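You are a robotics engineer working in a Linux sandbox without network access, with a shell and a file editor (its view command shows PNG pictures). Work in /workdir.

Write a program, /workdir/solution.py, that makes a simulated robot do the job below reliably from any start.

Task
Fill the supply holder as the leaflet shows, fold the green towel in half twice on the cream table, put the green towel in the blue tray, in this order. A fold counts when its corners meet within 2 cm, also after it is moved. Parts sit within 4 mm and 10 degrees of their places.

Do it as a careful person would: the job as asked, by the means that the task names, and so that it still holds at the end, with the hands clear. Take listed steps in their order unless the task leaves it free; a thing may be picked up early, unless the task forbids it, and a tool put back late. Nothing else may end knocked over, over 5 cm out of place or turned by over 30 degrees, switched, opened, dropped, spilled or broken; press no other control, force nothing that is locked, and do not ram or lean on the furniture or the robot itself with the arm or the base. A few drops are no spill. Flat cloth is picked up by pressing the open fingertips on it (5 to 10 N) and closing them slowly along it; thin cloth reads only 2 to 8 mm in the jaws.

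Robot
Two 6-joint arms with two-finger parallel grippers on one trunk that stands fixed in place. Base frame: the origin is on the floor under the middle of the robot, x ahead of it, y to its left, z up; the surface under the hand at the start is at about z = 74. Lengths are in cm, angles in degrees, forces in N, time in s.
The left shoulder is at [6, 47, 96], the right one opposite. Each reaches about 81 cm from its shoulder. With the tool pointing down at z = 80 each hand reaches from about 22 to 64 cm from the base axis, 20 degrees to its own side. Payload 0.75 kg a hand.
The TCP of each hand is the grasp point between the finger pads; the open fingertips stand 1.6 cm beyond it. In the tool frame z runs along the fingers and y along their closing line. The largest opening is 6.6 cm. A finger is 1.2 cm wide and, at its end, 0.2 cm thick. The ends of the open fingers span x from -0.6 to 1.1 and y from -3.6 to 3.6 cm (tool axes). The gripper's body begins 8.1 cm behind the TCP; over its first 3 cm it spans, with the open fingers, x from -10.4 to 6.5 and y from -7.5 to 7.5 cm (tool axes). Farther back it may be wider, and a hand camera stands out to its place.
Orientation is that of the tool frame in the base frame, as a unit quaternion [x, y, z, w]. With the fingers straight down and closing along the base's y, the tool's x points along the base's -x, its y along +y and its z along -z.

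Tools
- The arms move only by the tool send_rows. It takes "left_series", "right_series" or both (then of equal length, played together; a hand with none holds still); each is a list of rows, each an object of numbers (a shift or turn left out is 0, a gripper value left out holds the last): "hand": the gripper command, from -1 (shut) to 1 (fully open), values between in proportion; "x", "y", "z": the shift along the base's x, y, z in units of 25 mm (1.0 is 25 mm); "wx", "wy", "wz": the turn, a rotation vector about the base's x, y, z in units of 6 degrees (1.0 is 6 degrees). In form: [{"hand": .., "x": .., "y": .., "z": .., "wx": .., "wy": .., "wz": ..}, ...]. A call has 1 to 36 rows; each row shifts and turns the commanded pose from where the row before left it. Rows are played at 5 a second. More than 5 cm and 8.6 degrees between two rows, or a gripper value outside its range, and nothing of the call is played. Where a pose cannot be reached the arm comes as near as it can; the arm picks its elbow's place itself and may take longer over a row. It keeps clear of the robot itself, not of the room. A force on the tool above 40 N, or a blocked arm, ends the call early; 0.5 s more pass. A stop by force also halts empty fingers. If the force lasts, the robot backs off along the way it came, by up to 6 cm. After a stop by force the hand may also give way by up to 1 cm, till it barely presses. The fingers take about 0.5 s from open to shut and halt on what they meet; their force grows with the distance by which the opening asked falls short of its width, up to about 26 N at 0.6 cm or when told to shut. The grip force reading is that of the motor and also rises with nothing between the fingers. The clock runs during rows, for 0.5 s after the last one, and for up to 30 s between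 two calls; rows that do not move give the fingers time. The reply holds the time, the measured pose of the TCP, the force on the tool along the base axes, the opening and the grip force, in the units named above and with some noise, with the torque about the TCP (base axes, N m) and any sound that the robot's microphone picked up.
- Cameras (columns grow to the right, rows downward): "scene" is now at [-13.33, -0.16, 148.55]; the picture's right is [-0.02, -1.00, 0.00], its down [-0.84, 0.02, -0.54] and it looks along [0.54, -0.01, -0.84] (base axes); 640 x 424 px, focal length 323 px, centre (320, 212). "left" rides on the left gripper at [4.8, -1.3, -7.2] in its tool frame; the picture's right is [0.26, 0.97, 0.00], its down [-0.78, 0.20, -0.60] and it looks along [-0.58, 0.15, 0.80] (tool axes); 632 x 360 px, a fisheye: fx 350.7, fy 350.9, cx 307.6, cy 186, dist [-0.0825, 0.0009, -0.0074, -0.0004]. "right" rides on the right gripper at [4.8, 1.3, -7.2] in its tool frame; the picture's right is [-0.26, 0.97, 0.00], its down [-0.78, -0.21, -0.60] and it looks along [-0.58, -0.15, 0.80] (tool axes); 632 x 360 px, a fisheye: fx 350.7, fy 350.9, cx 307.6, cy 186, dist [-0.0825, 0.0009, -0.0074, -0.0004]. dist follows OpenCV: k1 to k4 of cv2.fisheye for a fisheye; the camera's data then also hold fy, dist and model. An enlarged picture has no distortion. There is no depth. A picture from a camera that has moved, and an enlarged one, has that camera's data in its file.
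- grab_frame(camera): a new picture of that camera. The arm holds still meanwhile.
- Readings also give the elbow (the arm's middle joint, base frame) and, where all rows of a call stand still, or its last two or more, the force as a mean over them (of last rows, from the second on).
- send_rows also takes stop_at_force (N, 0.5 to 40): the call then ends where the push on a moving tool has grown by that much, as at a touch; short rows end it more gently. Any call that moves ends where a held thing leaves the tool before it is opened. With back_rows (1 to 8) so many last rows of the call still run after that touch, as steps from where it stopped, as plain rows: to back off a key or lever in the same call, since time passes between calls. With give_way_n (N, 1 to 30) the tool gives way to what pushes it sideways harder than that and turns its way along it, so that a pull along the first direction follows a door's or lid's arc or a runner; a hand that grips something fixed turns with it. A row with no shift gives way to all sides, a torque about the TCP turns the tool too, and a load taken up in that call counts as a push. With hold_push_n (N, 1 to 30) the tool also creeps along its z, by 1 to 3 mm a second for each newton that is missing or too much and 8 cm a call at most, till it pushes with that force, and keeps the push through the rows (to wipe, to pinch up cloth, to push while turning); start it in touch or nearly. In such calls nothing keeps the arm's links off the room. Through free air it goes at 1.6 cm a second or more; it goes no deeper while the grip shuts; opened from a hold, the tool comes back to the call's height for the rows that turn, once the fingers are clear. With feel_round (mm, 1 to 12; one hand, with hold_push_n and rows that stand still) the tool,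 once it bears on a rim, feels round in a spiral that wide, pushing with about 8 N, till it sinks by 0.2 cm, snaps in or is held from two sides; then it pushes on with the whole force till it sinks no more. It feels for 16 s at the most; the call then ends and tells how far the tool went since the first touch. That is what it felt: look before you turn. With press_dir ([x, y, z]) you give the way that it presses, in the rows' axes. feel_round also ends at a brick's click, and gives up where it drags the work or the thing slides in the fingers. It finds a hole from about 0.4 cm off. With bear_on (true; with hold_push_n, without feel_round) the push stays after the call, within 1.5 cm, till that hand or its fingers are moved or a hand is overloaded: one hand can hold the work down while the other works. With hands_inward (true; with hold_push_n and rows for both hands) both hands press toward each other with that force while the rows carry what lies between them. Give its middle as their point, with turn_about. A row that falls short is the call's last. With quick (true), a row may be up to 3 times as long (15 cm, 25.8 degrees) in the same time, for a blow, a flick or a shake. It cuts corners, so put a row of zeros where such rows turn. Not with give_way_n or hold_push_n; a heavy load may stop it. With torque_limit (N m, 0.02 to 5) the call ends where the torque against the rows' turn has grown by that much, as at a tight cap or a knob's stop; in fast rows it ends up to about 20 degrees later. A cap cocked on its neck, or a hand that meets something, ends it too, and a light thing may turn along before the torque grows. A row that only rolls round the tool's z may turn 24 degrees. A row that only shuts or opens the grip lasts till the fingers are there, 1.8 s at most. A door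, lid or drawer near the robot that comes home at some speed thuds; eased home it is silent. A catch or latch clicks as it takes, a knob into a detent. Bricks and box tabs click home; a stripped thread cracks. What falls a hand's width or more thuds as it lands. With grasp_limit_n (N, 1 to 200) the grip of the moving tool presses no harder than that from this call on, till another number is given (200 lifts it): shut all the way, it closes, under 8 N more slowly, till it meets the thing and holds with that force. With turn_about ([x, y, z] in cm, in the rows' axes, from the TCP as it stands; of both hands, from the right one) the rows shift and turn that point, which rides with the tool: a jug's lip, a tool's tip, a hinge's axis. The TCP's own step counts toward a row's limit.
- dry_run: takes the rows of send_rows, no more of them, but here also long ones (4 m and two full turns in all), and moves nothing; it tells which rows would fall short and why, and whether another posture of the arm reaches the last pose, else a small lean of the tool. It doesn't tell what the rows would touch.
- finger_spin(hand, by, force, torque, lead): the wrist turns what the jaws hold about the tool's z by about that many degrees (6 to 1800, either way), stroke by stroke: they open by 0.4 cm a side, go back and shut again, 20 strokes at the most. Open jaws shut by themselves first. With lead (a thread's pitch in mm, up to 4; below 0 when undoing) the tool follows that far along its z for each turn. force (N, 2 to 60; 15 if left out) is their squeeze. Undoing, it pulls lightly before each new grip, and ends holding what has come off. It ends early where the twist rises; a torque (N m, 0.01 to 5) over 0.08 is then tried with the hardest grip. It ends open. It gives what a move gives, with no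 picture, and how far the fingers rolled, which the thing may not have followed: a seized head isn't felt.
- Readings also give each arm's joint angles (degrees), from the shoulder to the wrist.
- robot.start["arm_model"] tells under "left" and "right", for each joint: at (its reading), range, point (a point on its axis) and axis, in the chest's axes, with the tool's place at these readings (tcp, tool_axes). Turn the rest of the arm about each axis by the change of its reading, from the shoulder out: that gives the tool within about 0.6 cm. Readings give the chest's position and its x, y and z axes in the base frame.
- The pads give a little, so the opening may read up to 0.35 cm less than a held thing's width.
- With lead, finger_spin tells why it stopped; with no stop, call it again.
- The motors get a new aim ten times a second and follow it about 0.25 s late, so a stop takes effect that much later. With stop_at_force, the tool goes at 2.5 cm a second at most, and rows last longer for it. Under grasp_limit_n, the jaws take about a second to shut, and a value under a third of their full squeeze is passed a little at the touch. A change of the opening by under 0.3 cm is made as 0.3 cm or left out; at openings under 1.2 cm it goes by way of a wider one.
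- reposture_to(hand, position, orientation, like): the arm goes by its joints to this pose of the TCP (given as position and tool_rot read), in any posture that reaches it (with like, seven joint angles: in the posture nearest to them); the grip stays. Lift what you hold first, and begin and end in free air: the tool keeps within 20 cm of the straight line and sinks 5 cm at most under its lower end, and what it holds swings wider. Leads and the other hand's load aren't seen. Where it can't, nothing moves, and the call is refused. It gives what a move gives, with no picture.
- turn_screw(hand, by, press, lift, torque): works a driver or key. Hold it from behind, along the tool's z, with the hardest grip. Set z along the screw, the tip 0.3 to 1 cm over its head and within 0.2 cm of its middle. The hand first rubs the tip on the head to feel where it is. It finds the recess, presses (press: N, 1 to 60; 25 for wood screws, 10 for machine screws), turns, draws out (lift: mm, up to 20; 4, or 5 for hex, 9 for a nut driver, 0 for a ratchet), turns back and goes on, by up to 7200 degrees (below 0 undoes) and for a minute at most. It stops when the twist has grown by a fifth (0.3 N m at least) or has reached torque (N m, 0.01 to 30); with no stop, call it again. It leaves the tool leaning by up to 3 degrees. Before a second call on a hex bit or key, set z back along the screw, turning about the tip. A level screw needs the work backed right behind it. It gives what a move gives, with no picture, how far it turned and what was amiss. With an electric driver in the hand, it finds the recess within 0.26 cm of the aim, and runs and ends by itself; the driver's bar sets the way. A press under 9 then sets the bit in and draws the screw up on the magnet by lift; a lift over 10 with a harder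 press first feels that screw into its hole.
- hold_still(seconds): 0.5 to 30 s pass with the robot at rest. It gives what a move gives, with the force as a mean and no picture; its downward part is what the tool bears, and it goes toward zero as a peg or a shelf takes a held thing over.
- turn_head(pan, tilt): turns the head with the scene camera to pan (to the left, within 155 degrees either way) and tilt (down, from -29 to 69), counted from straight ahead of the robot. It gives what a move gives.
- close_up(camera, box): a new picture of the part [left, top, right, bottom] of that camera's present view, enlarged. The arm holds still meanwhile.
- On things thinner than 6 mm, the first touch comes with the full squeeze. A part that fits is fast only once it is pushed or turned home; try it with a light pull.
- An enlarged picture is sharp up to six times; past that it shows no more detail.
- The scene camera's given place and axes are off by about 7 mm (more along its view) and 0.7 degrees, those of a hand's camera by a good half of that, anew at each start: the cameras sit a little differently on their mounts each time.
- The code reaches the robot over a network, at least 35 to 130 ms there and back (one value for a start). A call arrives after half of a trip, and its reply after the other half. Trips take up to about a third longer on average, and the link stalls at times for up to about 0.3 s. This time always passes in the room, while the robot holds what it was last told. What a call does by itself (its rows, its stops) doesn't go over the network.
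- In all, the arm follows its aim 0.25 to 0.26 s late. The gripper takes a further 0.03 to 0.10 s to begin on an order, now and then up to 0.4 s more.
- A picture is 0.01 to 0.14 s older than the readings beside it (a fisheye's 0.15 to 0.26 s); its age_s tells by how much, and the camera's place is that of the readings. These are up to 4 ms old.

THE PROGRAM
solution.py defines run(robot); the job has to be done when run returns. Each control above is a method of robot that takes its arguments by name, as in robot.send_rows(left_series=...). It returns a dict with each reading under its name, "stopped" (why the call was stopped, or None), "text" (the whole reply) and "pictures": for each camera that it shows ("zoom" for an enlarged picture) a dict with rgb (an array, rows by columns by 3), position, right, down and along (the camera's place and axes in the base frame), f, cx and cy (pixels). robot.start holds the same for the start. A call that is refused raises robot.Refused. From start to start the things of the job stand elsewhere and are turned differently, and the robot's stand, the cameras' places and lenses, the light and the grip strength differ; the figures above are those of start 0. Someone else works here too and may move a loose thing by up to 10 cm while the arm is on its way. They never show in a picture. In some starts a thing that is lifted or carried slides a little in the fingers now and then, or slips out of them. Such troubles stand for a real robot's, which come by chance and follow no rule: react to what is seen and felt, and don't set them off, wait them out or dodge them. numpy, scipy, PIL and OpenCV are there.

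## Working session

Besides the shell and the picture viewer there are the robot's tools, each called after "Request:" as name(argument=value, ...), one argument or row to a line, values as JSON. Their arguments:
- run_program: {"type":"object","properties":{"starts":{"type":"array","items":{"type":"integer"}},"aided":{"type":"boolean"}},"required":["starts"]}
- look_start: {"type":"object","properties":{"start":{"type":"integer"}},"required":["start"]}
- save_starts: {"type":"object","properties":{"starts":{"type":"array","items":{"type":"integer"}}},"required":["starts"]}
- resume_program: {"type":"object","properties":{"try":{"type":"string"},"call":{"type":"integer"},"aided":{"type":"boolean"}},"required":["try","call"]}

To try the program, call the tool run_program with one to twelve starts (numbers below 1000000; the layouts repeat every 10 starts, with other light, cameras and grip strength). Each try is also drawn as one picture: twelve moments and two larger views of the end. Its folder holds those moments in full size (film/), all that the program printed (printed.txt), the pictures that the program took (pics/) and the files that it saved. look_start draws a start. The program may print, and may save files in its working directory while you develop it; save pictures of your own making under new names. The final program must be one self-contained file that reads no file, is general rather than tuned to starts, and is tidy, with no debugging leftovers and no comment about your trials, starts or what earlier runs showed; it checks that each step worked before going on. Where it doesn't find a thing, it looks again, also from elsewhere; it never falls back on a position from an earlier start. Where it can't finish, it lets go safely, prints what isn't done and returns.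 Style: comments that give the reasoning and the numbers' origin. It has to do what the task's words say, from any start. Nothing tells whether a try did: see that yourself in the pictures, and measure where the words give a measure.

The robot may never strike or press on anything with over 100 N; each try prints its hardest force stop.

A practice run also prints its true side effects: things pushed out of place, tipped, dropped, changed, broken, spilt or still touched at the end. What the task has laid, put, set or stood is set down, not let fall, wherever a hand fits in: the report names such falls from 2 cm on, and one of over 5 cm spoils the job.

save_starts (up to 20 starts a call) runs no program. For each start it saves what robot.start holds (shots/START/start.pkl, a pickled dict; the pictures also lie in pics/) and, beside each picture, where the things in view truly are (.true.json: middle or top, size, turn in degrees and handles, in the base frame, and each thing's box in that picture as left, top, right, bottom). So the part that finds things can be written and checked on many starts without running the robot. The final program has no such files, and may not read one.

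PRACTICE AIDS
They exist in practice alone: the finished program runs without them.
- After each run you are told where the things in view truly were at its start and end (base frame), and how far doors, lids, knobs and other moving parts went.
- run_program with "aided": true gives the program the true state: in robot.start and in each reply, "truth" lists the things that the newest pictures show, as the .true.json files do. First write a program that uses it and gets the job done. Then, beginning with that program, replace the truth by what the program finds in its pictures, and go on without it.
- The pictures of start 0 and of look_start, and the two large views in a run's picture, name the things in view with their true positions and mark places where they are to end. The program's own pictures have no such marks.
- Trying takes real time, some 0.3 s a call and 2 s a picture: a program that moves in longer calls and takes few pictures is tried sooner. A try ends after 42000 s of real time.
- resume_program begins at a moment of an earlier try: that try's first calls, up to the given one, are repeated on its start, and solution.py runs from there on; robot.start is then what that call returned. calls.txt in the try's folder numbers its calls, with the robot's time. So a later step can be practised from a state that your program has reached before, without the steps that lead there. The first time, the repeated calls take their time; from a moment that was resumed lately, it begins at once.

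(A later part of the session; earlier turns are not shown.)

```bash
cd /workdir && wc -l src/* && cat src/60_cloth.py
```

```text
   142 src/10_geometry.py
   360 src/15_things.py
   321 src/20_robot.py
   131 src/30_calib.py
   264 src/40_survey.py
   450 src/50_fill.py
   425 src/60_cloth.py
    37 src/90_main.py
  2130 total

# ---------------------------------------------------------------- folding the towel

# Above the usual 5 to 10 N: some of the push is lost to the joints' friction, and both fingers have to bear.
PRESS = 16
PINCH = 4.5   # opening for the first crease: wider, the fingers gather a lopsided double pleat; narrower, they slip
EMPTY = 0.12  # shut jaws that read less hold nothing: thin cloth reads 0.2 cm or more (task text)


def leaning(degrees):
    """The turn that leans a hand to the left."""
    return rot([-degrees, 0, 0])


SLANTED = leaning(20) @ DOWN   # the left hand leans away from the right one when both work on the towel


class Folder:
    """Folds the towel and takes it to the tray.

    The cloth is stiff and slippery: held by its corners it curls. So the first fold is made by lifting the
    towel along the crease, and the second by carrying one end of the taut strip over to the other.
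    """

    def __init__(self, rig, table_edge, tray):
        self.rig, self.arms = rig, (rig.left, rig.right)
        self.near = max(table_edge + 2.0, 32.0)   # the folded towel's near side: close to the robot, for its reach
        # Its middle after the first fold, so that a finger fits between its right end and the tray.
        self.middle = np.clip(tray.pos[1] + Tray.HALF[1] + 5 + TOWEL_SIZE[1] / 2, 0, 4)

    def carry(self, paths, speed=12):
        if not self.rig.move(paths, speed, cloth=True):
            raise Setback("the arm does not get through with the towel")
        log('  carried',[(a.pose()[0]-p[-1][0],a.width) for a,p in paths.items()]) #DEV

    def press(self, arms, rows=({},) * 6, **options):
        """Play rows for one or both hands while their fingertips bear on what is under them."""
        series = {f"{arm.side}_series": list(rows) for arm in arms}
        return self.rig.call("send_rows", **series, press_dir=[0, 0, -1],
                             **{"hold_push_n": PRESS, **options})["stopped"]

    def touch_down(self, goals, opening, **options):
        """Set the fingertips of one or both hands down at these (point, tool axes) and keep them pressed."""
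        for height, speed in ((2.2, 8), (1.1, 5)):
            self.rig.move({arm: [tips(point, height, axes)] for arm, (point, axes) in goals.items()}, speed, opening)
            opening = None
        self.press(goals, bear_on=True, **options)

    def level(self, arms):
        """Half a degree of tilt leaves one finger in the air; giving way to the torque brings both to bear."""
        self.press(arms, bear_on=True, give_way_n=3)
        log('  level',[(tipof(a),rotvec(a.pose()[1]@DOWN.T),a.reading('force'),a.reading('ft_torque')) for a in arms]) #DEV

    def close(self, arms, opening, steps=np.zeros((11, 6)), **options):
        """Shut the pressed fingers slowly, while the hand makes these steps (turn, shift)."""
        rest = list(zip(np.linspace(opening, 0, 12)[1:], steps))
        shift = np.sum(steps, axis=0)[3:]
        goal, way = arms[0].read_pose()[0] + shift, np.r_[0, 0, 0, unit(shift)]
        # The call ends early whenever the pleat gives, as if something had left the fingers: go on from there.
        while rest and self.press(arms, [{"hand": hand_value(w), **row(step)} for w, step in rest] + [{}],
                                  grasp_limit_n=200, **options):
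            log('  closing',self.rig.state['stopped'][:60],[a.width for a in arms]) #DEV
            rest = [(w, step) for w, step in rest[1:] if w < max(arm.width for arm in arms) - 0.1]
            # A stop also unwinds the soft arm, so the way that was lost is made up first.
            lost = (goal - arms[0].read_pose()[0]) @ way[3:] - sum(step @ way for _, step in rest)
            rest[:2] = [(w, step + np.clip(lost / 2, 0, 1) * way) for w, step in rest[:2]]
            log('  lost',lost,self.rig.state['stopped'][50:]) #DEV
        self.rig.call("send_rows", **{f"{arm.side}_series": [{"hand": -1}] for arm in arms})
        log('  shut',[(tipof(a),a.width,rotvec(a.pose()[1]@DOWN.T)) for a in arms]) #DEV
        self.check_held(arms)

    @staticmethod
    def check_held(arms):
        if min(arm.width for arm in arms) < EMPTY:
            raise Setback("the towel is not in the fingers")

    def sweep(self, seen, edge, inward, axes, pin, opening, thickness, wind):
        """Gather all layers at an edge: the outer finger slides on the bare table and pushes them against the
        inner one, which stands still on them, pin cm from the edge. Pinched from above, only the top layer
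        would come."""
        arm, across = self.rig.right, np.cross(inward, UP)
        tilts = np.minimum(np.degrees(np.arctan2(thickness, np.linspace(opening, 0, 12))), 8)
        def rep(name): #DEV
            t,R,w=tipof(arm),arm.pose()[1],arm.width; e=[t+sg*w/2*R[:,1]*np.sign(R[:,1]@inward) for sg in (1,-1)] #DEV
            log('  SW',name,'w',w,'tilt',round(float(rotvec(R@axes.T)@across),1),'in',round(float((e[0]-edge)@inward),2),'out',round(float((e[1]-edge)@inward),2),'F',round(-(inward@arm.reading('force')),1),arm.reading('force')[2],'T',round(-(across@arm.reading('ft_torque')),2)) #DEV
        point, tilted = edge + inward * (pin - opening / 2), rot(across * tilts[0]) @ axes
        arm.go(tips(point, 5.5, tilted), speed=17, opening=opening)
        check_unmoved(self.rig, seen.view, seen.outline, "green", "towel")
        self.touch_down({arm: (point, tilted)}, opening)
        self.level([arm])
        rep('level'); record(arm,'level',edge=edge,inward=inward) #DEV
        # The soft arm has to be wound up against the outer finger's friction, and tilted to keep that finger down.
        early = wind * (np.arange(11) < 3) / 3
        self.close([arm], opening, [np.r_[across * tilt, inward * (shift - TIP * np.radians(tilt))]
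                                    for tilt, shift in zip(np.diff(tilts) + 2 * early, opening / 22 + early)])
        rep('end'); record(arm,'shut') #DEV

    def let_out(self, way):
        """Undo a sweep: the inner finger pins the layers, so that none slips back while the hem unrolls."""
        arm = self.rig.right
        self.press([arm], [{}] * 6, hold_push_n=6, bear_on=True)
        record(arm,'pinned'); log('   tip',tipof(arm),arm.reading('force')) #DEV
        self.press([arm], [{"hand": hand_value(w), **row(np.r_[0, 0, 0, 0.5 * way])}
                           for w in np.linspace(1.2, 6.4, 6)] + [{}] * 2,
                   hold_push_n=6, bear_on=True)   # the hand moves as fast as that finger opens the other way
        record(arm,'opened'); log('   tip',tipof(arm),arm.reading('force'),self.rig.state['stopped']) #DEV
        tcp, axes = arm.pose()
        arm.go((tcp + 7 * UP, axes), (tcp + 14 * UP, axes), speed=15)

    def look(self, low, high):
        """What shows of the towel between these two corners on the table."""
        box = block(at(low, TABLE), at(high, TABLE + 3))
        return Towel(self.rig.zoom(box), box)

    def find(self, size, what):
        """The towel, which should now be about this long along x and y."""
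        towel = look_for(self.rig, find_towel, "the towel")
        log('SEEN',what,towel.size,towel.corners[:,:2].ravel(),cs(self.rig)); keept(towel); scene(self.rig,what,towel.view) #DEV
        if np.abs(towel.size - size).max() > 3.5:
            raise Trouble(f"the towel does not lie {what}: it measures {towel.size[0]:.0f} by {towel.size[1]:.0f} cm")
        return towel

    def pinch(self):
        """Pinch the flat towel on its long middle line, 3 cm from each end. Returns both (point, tool axes)."""
        right, towel = self.rig.right, self.find(TOWEL_SIZE, "flat")
        first_sighting(right, towel)
        for y in (-3, -15):   # the right arm's postures in the two later grasps
            xy = (max(self.near + 6, towel.middle[0] - 8), towel.middle[1] + y)
            right.go(right.reachable(xy, 14, DOWN), right.reachable(xy, 9, DOWN), speed=17)
            sight_towel(right, towel)
        ends = (towel.corners[0] + towel.corners[3]) / 2, (towel.corners[1] + towel.corners[2]) / 2
        along, goals = unit(ends[0] - ends[1]), {}
        ahead = np.cross(along, UP)
        for arm, end in zip(self.arms, ends):
            middle = np.mean([towel.edge(end - arm.sign * 2.7 * along, way) for way in (ahead, -ahead)], axis=0)
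            # Pressed down, the soft arm creeps 0.45 cm forward; the half degree relieves the nearer finger.
            goals[arm] = (middle - (0.1 + 0.1 * arm.sign) * ahead,
                          rot(0.5 * along) @ tool(heading(along) - 90 - arm.sign * 90))
        self.rig.move({arm: [tips(point, 14, axes), tips(point, 7, axes)]
                       for arm, (point, axes) in goals.items()}, 17, PINCH)
        for arm in self.arms:
            sight_towel(arm, towel)
        c0=corners(self.rig) #DEV
        self.rig.move({arm: [tips(point, 5, axes)] for arm, (point, axes) in goals.items()}, 17)
        self.touch_down(goals, PINCH)
        self.level(self.arms)
        self.close(self.arms, PINCH)
        scene(self.rig,'pinched',self.rig.zoom(block(towel.outline.min(0),towel.outline.max(0)+[0,0,3]))); log('PINCH',(corners(self.rig)-c0)[[0,3,1,2],0]) #DEV
        return goals

    def first_fold(self):
        """Lift the towel by its middle line till the halves hang together, and lay them down away from the robot."""
        goals = self.pinch()
        half = norm(self.arms[0].pose()[0] - self.arms[1].pose()[0]) / 2 + 0.1

        def over(arm, x, z, lean):   # x from the crease's place
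            return arm.reachable((self.near + 14 + x, self.middle + arm.sign * half), z,
                                 rot([0, lean, 0]) @ tool(-arm.sign * 90))

        lay = [(-21, 17, 0), (-21, 14.5, 0), (-12.3, 10.3, 6), (-7.3, 5, 12)]
        self.carry({arm: [tips(point, 6, axes), tips(point, 17, axes)] for arm, (point, axes) in goals.items()})
        scene(self.rig,'hanging',self.rig.zoom(np.mean([g[0] for g in goals.values()],0)+block([-6,-22,0],[6,22,19]))); c=corners(self.rig); log('HANG',c[3]-c[0],c[2]-c[1],[a.width for a in self.arms]) #DEV
        self.check_held(self.arms)
        self.carry({arm: [over(arm, *p) for p in lay] for arm in self.arms})
        self.carry({arm: [over(arm, -3.3, 2.5, 14), over(arm, -1.3, 1.8, 14)] for arm in self.arms})
        self.rig.call("send_rows", **{f"{arm.side}_series": [{"hand": hand_value(2.5)}, {}] for arm in self.arms})
        self.rig.move({arm: [over(arm, 2.7, 2.5, 10), over(arm, 2.7, 10, 0)] for arm in self.arms}, 14)
        self.retire()

    def retire(self):
        """Park both hands by way of the table's near side, well clear of the holder."""
        self.rig.move({arm: [arm.ready] for arm in self.arms}, 17)
        self.rig.park()

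    def smooth_crease(self):
        """The first crease stands as a stiff tube, which would buckle aside in the second fold: press it flatter."""
        strip = self.find(TOWEL_SIZE / [2, 1], "folded once")
        ahead, left = strip.axes.T[:2]
        self.rig.move({arm: [arm.ready] for arm in self.arms}, 17, FULL)
        for offsets in ((14, -5), (9.5, -9.5), (5, -14)):
            spots = [strip.edge(strip.middle + y * left, -ahead, 3) + 13.2 * ahead for y in offsets]
            goals = {arm: (spot, arm.reachable(spot, 2, tool(heading(ahead)))[1])
                     for arm, spot in zip(self.arms, spots)}
            above = {arm: [tips(spot, 5, axes)] for arm, (spot, axes) in goals.items()}
            self.rig.move(above, 17)
            self.touch_down(goals, None, hold_push_n=12)
            self.rig.move(above, 12)
        self.retire()

    def raise_end(self, strip):
        """Take the strip's right end and draw it up till the left end lies in front of the robot, where the
        right hand reaches it. Returns the strip's x and the hand's axes."""
        guide, arm = self.arms
        ahead, left = strip.axes.T[:2]
        # The strip is 13.8 cm wide. Held in its middle, the end stays flat; held off it, the longer side droops.
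        end = strip.edge(strip.edge(strip.corners[1] + 5 * ahead + 4 * left, -ahead) + 6.9 * ahead, -left)
        # A left fingertip rides on the other end, or its two layers would shift on each other as they are dragged.
        spot = strip.edge(strip.edge(strip.corners[0] + 5 * ahead - 4 * left, -ahead) + 6 * ahead, left) - 4 * left
        x = (spot[0] + 0.9 + end[0]) / 2
        # The lean that the far end of the fold needs is kept from the start, so that the held end stays level.
        back = rot([0, -arm.lean_for((x, 0.5), 0.5, DOWN), 0])
        pin = 5.05   # with less the lower layer slips out; with more the strip creases lengthwise
        self.rig.move({hand: [hand.ready] for hand in self.arms}, 17)
        self.sweep(strip, end, left, back @ tool(heading(ahead)), pin, opening=6.0, thickness=0.11, wind=0.15)
        slanted = guide.reachable((x, -4), 5, SLANTED)[1]
        guide.go(tips(spot, 12, slanted), tips(spot, 5, slanted), speed=17, opening=0)
        self.touch_down({guide: (spot, slanted)}, None, hold_push_n=6)
        log('  guide',tipof(guide)-spot,guide.reading('force'),'back',rotvec(back)) #DEV
        height, length = guide.fingertips()[2] - TABLE, spot[1] - end[1] - 5.3
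        # The guide's y, the held end's height, the length that the hanging curve takes up, and the hand's lean.
        path = ((12.5, 7, 3.5, -10), (3.5, 13, 5.8, -20), (-4, 17, 7.6, -15))
        self.carry({arm: [arm.reachable((x, y - length + less), z, leaning(lean) @ back @ DOWN)
                          for y, z, less, lean in path],
                    guide: [tips((x - 0.9, y), height, slanted) for y, *_ in path]}, speed=9)
        log('  guided',tipof(guide),guide.reading('force')) #DEV
        guide.go(tips(guide.fingertips(), 5, slanted), tips((x - 3, 10), 14, slanted), guide.ready, speed=17)
        snap(self.rig,'HUNG',np.array([x,-15,TABLE+4]),17) #DEV
        self.check_held([arm])
        return x, back @ DOWN

    def second_fold(self):
        """Raise the strip's right end, carry it over to the left end as that is seen to lie, and lay it on it."""
        arm = self.rig.right
        x, axes = self.raise_end(self.find(TOWEL_SIZE / [2, 1], "folded once"))
        region = (x - 13, -8), (x + 12, 8)
        tail = self.look(*region)
        log('dragged',0,cs(self.rig)); log('  seen',tail.corners[:,:2].ravel()); keept(tail) #DEV
        side = [tail.edge(tail.corners[0] + 5 * AHEAD - back * LEFT, -AHEAD, 0.5) for back in (1.5, 7)]
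        turn = np.clip(heading(side[0] - side[1]) - 91, -12, 12)   # the towel's own edge runs a degree askew
        ahead, left = rot([0, 0, turn]).T[:2]
        # The held end lands 0.6 cm beyond the hand's line, and more the more the drag has turned the tail.
        end = tail.edge(side[0] + (6.3 - 0.03 * turn) * ahead, left)
        log('  turn',round(turn,1),'end',end) #DEV

        def over(short, z, lean):
            return arm.reachable(end - short * left, z, rot([0, 0, turn]) @ leaning(lean) @ axes)

        # An arc that keeps the strip just slack.
        self.carry({arm: [over(19.3, 17, 0), over(12.3, 11, 10), over(6.9, 5.5, 10)]})
        self.carry({arm: [over(3.65, 1.5, -2)]}, speed=8)   # the gathered hem unrolls over these last centimetres
        log('  down',tipof(arm)-end); scene(self.rig,'down',self.rig.zoom(end+block([-9,-14,0],[10,4,3]))) #DEV
        self.let_out(left)
        arm.go(over(22, 14, 0), speed=17, opening=0)
        snap(self.rig,'LET',end-8*LEFT,14) #DEV
        point = at(self.look(*region).corners[0] + 1.3 * ahead - 1.8 * left, TABLE)
        self.pat(point, DOWN, 7 * left)
        self.rig.park()

    def pat(self, point, axes, stroke):
        """A grip leaves the layers' ends bent up: brush over them with this stroke and press them flat at the point."""
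        arm, floor = self.rig.right, point[2] - TABLE
        log('  before pat',point,cs(self.rig)) #DEV
        arm.go(*(tips(point - stroke, floor + z, axes) for z in (9, 4)), speed=17, opening=0)
        arm.go(tips(point - stroke, floor + 2.3, axes), tips(point, floor + 1.4, axes), speed=5)
        self.press([arm], hold_push_n=6, bear_on=True)
        log('   pat',tipof(arm)-point,arm.reading('force')); record(arm,'pat') #DEV
        arm.go(tips(point, floor + 9, axes), speed=12)

    def slide(self, spot, shift, axes, turn=0.0, between=None):
        """Shift and turn the folded towel under the open right hand. Pressed together, its layers move as one."""
        arm, floor = self.rig.right, spot[2] - TABLE
        arm.go(tips(spot, floor + 3.2, axes), speed=8)
        arm.go(tips(spot, floor + 1.6, axes), speed=5)
        self.press([arm], hold_push_n=8, bear_on=True)
        self.press([arm], hold_push_n=8, bear_on=True, give_way_n=3)
        snap(self.rig,'pressed',spot+5*LEFT,14) #DEV
        if between:
            between()
        rows = min(int(norm(shift) / 0.6) + 3, 35)
        step = np.r_[0, 0, turn, shift + 0.6 * unit(shift)] / rows   # the soft arm trails by 0.6 cm
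        self.press([arm], [row(step)] * rows + [{}], hold_push_n=8, bear_on=True)
        log('slid',shift,tipof(arm)-spot-shift,arm.reading('force'),self.rig.state['stopped']) #DEV
        tcp, axes = arm.pose()
        arm.go((tcp + 8 * UP, axes), ([28, -50, 100], axes), speed=17)

    def line_up(self):
        """Slide the folded towel square in front of the robot, where the left hand can go all the way with it."""
        arm, pack = self.rig.right, self.find(TOWEL_SIZE / 2, "folded twice")
        spot = at(pack.middle, TABLE)
        goal = at([min(spot[0], self.near + 8), 0.5], TABLE)
        axes = arm.reachable(np.maximum(spot, goal), 0, tool(heading(pack.axes[:, 0])))[1]
        arm.go(arm.ready, tips(spot, 7, axes), speed=17, opening=FULL)
        check_unmoved(self.rig, pack.view, pack.outline, "green", "towel")
        self.slide(spot, goal - spot, axes, -heading(pack.axes[:, 0]))

    def see_tray(self):
        return look_for(self.rig, find_tray, "the tray").levelled()

    def move_tray(self, goal):
        """Take the tray by the middle of a long wall, and lead it over the table till it has this pose."""
        arm, overview = self.rig.right, self.rig.zoom(OVERVIEW)
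        tray = look_for(self.rig, find_tray, "the tray", overview).levelled()
        turn = heading(goal.axes[:, 0]) - heading(tray.axes[:, 0])

        def hold(share, z):
            now = tray.posed(tray.pos + share * (goal.pos - tray.pos), rot([0, 0, share * turn]) @ tray.axes)
            return tips(now.world([0, Tray.WALL / 2 - Tray.HALF[1], 0]), z, now.axes @ DOWN)

        for z in (14, 7):
            arm.go(hold(0, z), speed=17, opening=FULL)
            sight_thing(arm, arm.look(), tray, 1.2)
        rim = tray.world(block(at(-Tray.HALF, 0), at(Tray.HALF, 0)))
        check_unmoved(self.rig, overview, np.vstack([rim, rim + 3 * AHEAD]), "blue", "tray")   # its far wall hides 3 cm
        arm.go(hold(0, 5.5), hold(0, 1.7), speed=8, opening=2.4)
        arm.grip(0)
        log('  tray grip',arm.width,arm.reading('gripper_force'),tray.local(tipof(arm)),arm.reading('force')) #DEV
        arm.go(*(hold(share, 2.0) for share in np.linspace(0, 1, 7)), hold(1, 1.7), speed=8)
        log('  tray led',arm.width,goal.local(tipof(arm)),rotvec(arm.pose()[1]@(goal.axes@DOWN).T),arm.reading('force'),self.rig.state['stopped']) #DEV
        snap(self.rig,'led',goal.pos,17); log('  true tray',truth(self.rig,'blue tray')) #DEV
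        arm.grip(2.4)
        arm.go(hold(1, 7), hold(1, 14), (at([28, -50], 100), hold(1, 0)[1]), speed=15)
        tray = self.see_tray()
        log('TRAYMOVE',goal.local(tray.pos),heading(tray.axes[:,0])-heading(goal.axes[:,0]),truth(self.rig,'blue tray')) #DEV
        if norm(tray.pos - goal.pos) > 2 or norm(rotvec(tray.axes @ goal.axes.T)) > 7:
            raise Setback("the tray has not followed the hand")
        return tray

    def dock(self):
        """Bring the tray end on to the folded towel's closed end: crosswise it is too narrow for the towel."""
        pack = self.find(TOWEL_SIZE / 2, "folded twice")
        left = pack.axes[:, 1]
        # 4.5 cm of bare table are left between them for the fingers, and for lifting the end over the wall.
        return self.move_tray(Tray(pack.edge(pack.middle, -left) - (4.5 + Tray.HALF[0]) * left,
                                   pack.axes @ rot([0, 0, -90])))

    def lead_over(self, tray):
        """Lift the folded towel's closed end over the tray's wall, while a left fingertip clamps its corners."""
        (guide, arm), pack = self.arms, self.find(TOWEL_SIZE / 2, "folded twice")
        ahead, left = pack.axes.T[:2]
        spot = pack.edge(pack.edge(pack.corners[0] + 4 * ahead - 4 * left, -ahead) + P['gx'] * ahead, left) - 3 * left
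        wall = tray.world([-Tray.HALF[0], 0, 0])

        def beside(point, out):   # the point moved along the towel till it is this far outside that wall
            return point + (out - (point - wall) @ left) * left

        slanted = guide.reachable(beside(spot, 4), 1, leaning(26) @ DOWN)[1]
        guide.go(guide.ready, tips(spot, 12, slanted), tips(spot, 5, slanted), speed=17, opening=0)
        self.touch_down({guide: (spot, slanted)}, None, hold_push_n=8)
        log('  guide',tipof(guide)-spot,guide.reading('force')) #DEV
        square = tool(heading(ahead))
        arm.go(arm.ready, speed=17)
        self.sweep(pack, pack.edge(pack.middle + 0.3 * ahead, -left), left, square, P['pin'],
                   opening=P['pin'] + 0.7, thickness=0.5, wind=0.2)
        snap(self.rig,'freed',pack.middle,15) #DEV
        grip, clamp = arm.fingertips(), guide.fingertips()
        start, length = (grip - wall) @ left, (clamp - grip) @ left
        inside = 6.2 - length + P['slack']
        log('  start',start,length,guide.reading('force')) #DEV
        # The held end's distance from the wall, its height, the hand's lean, and the guide's distance.
        path = [(start - 0.5, 3, 0, start + length - 0.3), (start - 3, 8, -0.3, start + length - 4.2),
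                (inside + 7, 8, -0.5, 9), (inside + 2, 5, -0.8, 5.5), (inside, 2.5, -1, 4.5)]

        def follow(points):
            self.carry({arm: [tips(beside(grip, out), z, leaning(lean * P['lean']) @ square) for out, z, lean, _ in points],
                        guide: [tips(beside(clamp, out), clamp[2] - TABLE, slanted) for *_, out in points]}, speed=7)
            log('  guided',(tipof(guide)-wall)@left,tipof(guide)[2]-clamp[2],guide.reading('force')) #DEV

        follow(path[:2])
        snap(self.rig,'lifted',wall+6*LEFT,14) #DEV
        self.check_held([arm])
        follow(path[2:])
        snap(self.rig,'in',wall,14) #DEV
        away = leaning(-P['lean']) @ square
        if P['sq']: #DEV
            arm.send([{}] * 2, grasp_limit_n=P['sq'])
            for _ in range(3):
                arm.go(tips(beside(grip, inside - 3.5), 2.5, away), speed=2.5)
                log('  squeegee',(tipof(arm)-wall)@left,arm.width,arm.reading('gripper_force'),arm.reading('force'),self.rig.state['stopped']) #DEV
                if not self.rig.state['stopped']: break
            snap(self.rig,'wiped',wall,14) #DEV
        arm.grip(2.5, grasp_limit_n=200)
        arm.go(tips(beside(grip, inside - 3), 6, away), tips(beside(grip, inside - 8), 13, away), speed=12)
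        snap(self.rig,'dropped',wall,14) #DEV
        middle = at(tray.world([-4, 0, 0]), TABLE)
        end = self.look(middle - [8, 6, 0], middle + [8, 6, 0]).edge(at(beside(grip, -5), TABLE), -left, 3) + 0.7 * left
        log('  end',(end-wall)@left) #DEV
        return at(end + P['in'] * left, TABLE + Tray.FLOOR), 2 * Tray.HALF[0] - 1.5 + (end - wall) @ left

    def draw_in(self, tray, spot, draw):
        """Press on what lies on the tray's floor and draw the rest after it."""
        guide, arm = self.arms
        axes, left = tray.axes @ DOWN, -tray.axes[:, 0]

        def leave():
            point, slanted = guide.fingertips(), guide.pose()[1]
            guide.go(tips(point, 5, slanted), tips(point + 10 * LEFT, 14, slanted), guide.ready, speed=17)

        if not P['stay']: #DEV
            leave(); snap(self.rig,'left',spot+5*LEFT,14) #DEV
        arm.go(tips(spot - 4 * left, 12, axes), tips(spot, 7, axes), speed=17, opening=FULL)
        self.slide(spot, -draw * left, axes, between=leave if P['stay'] else None)
        snap(self.rig,'drawn',tray.pos,15) #DEV
        pack = look_for(self.rig, find_towel, "the towel")
        point = at(pack.corners[0] + 1.5 * tray.axes[:, 1] - 2.3 * left, TABLE + Tray.FLOOR)
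        local = tray.local(point); log('  patpoint',local,tray.local(corners(self.rig)[2])) #DEV
        if np.all(np.abs(tray.local(point)[:2]) < Tray.HALF - 2.3):   # never pat down on a wall
            self.pat(point, arm.reachable(point, 1, axes)[1], 1.5 * left)
        arm.go((at([28, -50], 100), axes), speed=17)
        snap(self.rig,'patted',tray.pos,15) #DEV

    def transfer(self):
        """Put the folded towel in the tray, which is fetched for that and then put back."""
        savecal(self.rig,edge=self.near-2); before(self) #DEV
        persist(self.rig, self.line_up)
        home = self.see_tray()
        t0=trayat(self.rig) #DEV
        try:
            tray = persist(self.rig, self.dock)
            spot = persist(self.rig, self.lead_over, tray)
            self.draw_in(tray, *spot)
        finally:
            persist(self.rig, self.move_tray, home)
        self.rig.park()
        scene(self.rig,'end',self.rig.zoom(home.world(block([-14,-11,0],[14,11,4])))); snap(self.rig,'END',home.pos,15); log('TRAY',trayat(self.rig)-t0,trel(self.rig)) #DEV

    def check_stowed(self):
        """The crease may stand 2.5 cm over the tray's wall, so the outlines are compared as the camera sees them."""
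        tray = look_for(self.rig, find_tray, "the tray").levelled()
        towel = look_for(self.rig, find_towel, "the towel")
        room = tray.world(block(at(-Tray.HALF - 0.5, 0), at(Tray.HALF + 0.5, Tray.HEIGHT + 2.5)))
        hull = cv2.convexHull(towel.view.project(room).astype(np.float32))
        inside = [cv2.pointPolygonTest(hull, uv, False) >= 0 for uv in towel.view.project(towel.outline).tolist()]
        log('STOWED',np.mean(inside),towel.size) #DEV
        if np.mean(inside) < 0.95:
            raise Trouble("the towel does not lie within the tray")
```

```bash
cd /workdir && cat dev/exp59.py && cat src/90_main.py && cat dev/t4.py
```

```text
_run=run
def run(robot):
    P.update(draw(robot,gx=[4,6.3],slack=[-2.5,-3.7],lean=[12,35],sq=[0,0,2]),pin=4.6,stay=1); P['in']=4
    log('VAR',P)
    cloth_only(); return _run(robot)

# ---------------------------------------------------------------- the job

def survey(rig):
    """Clear the view, correct the scene camera, and find what stays put: holder, leaflet and table edge."""
    rig.park()
    rig.aim_head(*HEAD_VIEWS[0])
    overview = rig.zoom(OVERVIEW)
    holder, tray = look_for(rig, find_holder, "the holder", overview), look_for(rig, find_tray, "the tray", overview)
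    holder = level_scene(rig, holder, tray, overview.pos)[0]
    overview = overview.moved(rig.scene_error, SCENE_PIVOT)
    seats, leaflet = look_for(rig, find_leaflet, "the leaflet", overview)
    table_edge = look_for(rig, find_table_edge, "the table's edge", overview)
    return Filler(rig, holder, leaflet, seats, table_edge), Folder(rig, table_edge, tray)


def run(robot):
    rig = Rig(robot)
    to_do = ["fill the holder", "fold the towel once", "fold it again", "put it in the tray"]
    try:
        filler, folder = survey(rig)
        persist(rig, filler.calibrate)
        if not SKIP_FILL: #DEV
            filler.fill()
        to_do.pop(0)
        persist(rig, folder.first_fold)
        to_do.pop(0)
        folder.smooth_crease()
        persist(rig, folder.second_fold)
        to_do.pop(0)
        folder.transfer()
        folder.check_stowed()
        print("All done.")
    except (Trouble, robot.Refused) as trouble:
        log('TROUBLE',trouble) #DEV
        rig.withdraw()
        print(f"Stopped: {trouble}. Not done: {'; '.join(to_do)}.")
import glob,re,sys,numpy as np
def C(l):
    m=re.search(r'\+(\[\[.*\]\]) max (\S+) top (\S+)(?: (\S+))?',l); return (np.array(eval(m.group(1))),m.group(2),m.group(3),m.group(4)) if m else None
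f=lambda c:' '.join('%4.1f'%v for v in c)
for n in sys.argv[1:]:
  for d in sorted(glob.glob(f'runs/{n}_*')):
    L=open(d+'/log.txt').read().split('\n'); g=lambda p,k=0:([l for l in L if p in l] or [''])[k]
    print(d[5:8],d[-3:],re.sub(r".*VAR |[{}' ]",'',g('VAR')),re.sub(r'.*w (\S+) tilt \S+ (in \S+).*',r'\2',g('SW level',-1)),re.sub(r'.*w (\S+) tilt \S+ in (\S+).*',r'>\2 w \1',g('SW end',-1)),*[re.sub(r'.*(SETBACK|TROUBLE)',r'\1',l)[:70] for l in L if 'SETBACK' in l or 'TROUBLE' in l])
    for name,l in [('fold',g('SEEN folded twice'))]+[(k,g('SNAP '+k,-1)) for k in(('in','wiped','pressed','drawn','patted') if len(sys.argv)==2 else ('patted',))]:
        s=C(l)
        if s and True: print('   %-8s %s, %s, %s =%s'%(name,f(s[0][0]),f(s[0][1]),f(s[0][2][:2]),s[1]),s[3] if name!='fold' else '',s[2] if name=='patted' else '')
    print('   ',*[re.sub(r'.*(TRAY|end|patpoint)',r'\1',l)[:34] for l in L if 'TRAY ' in l or '  end ' in l or 'patpoint' in l])
```

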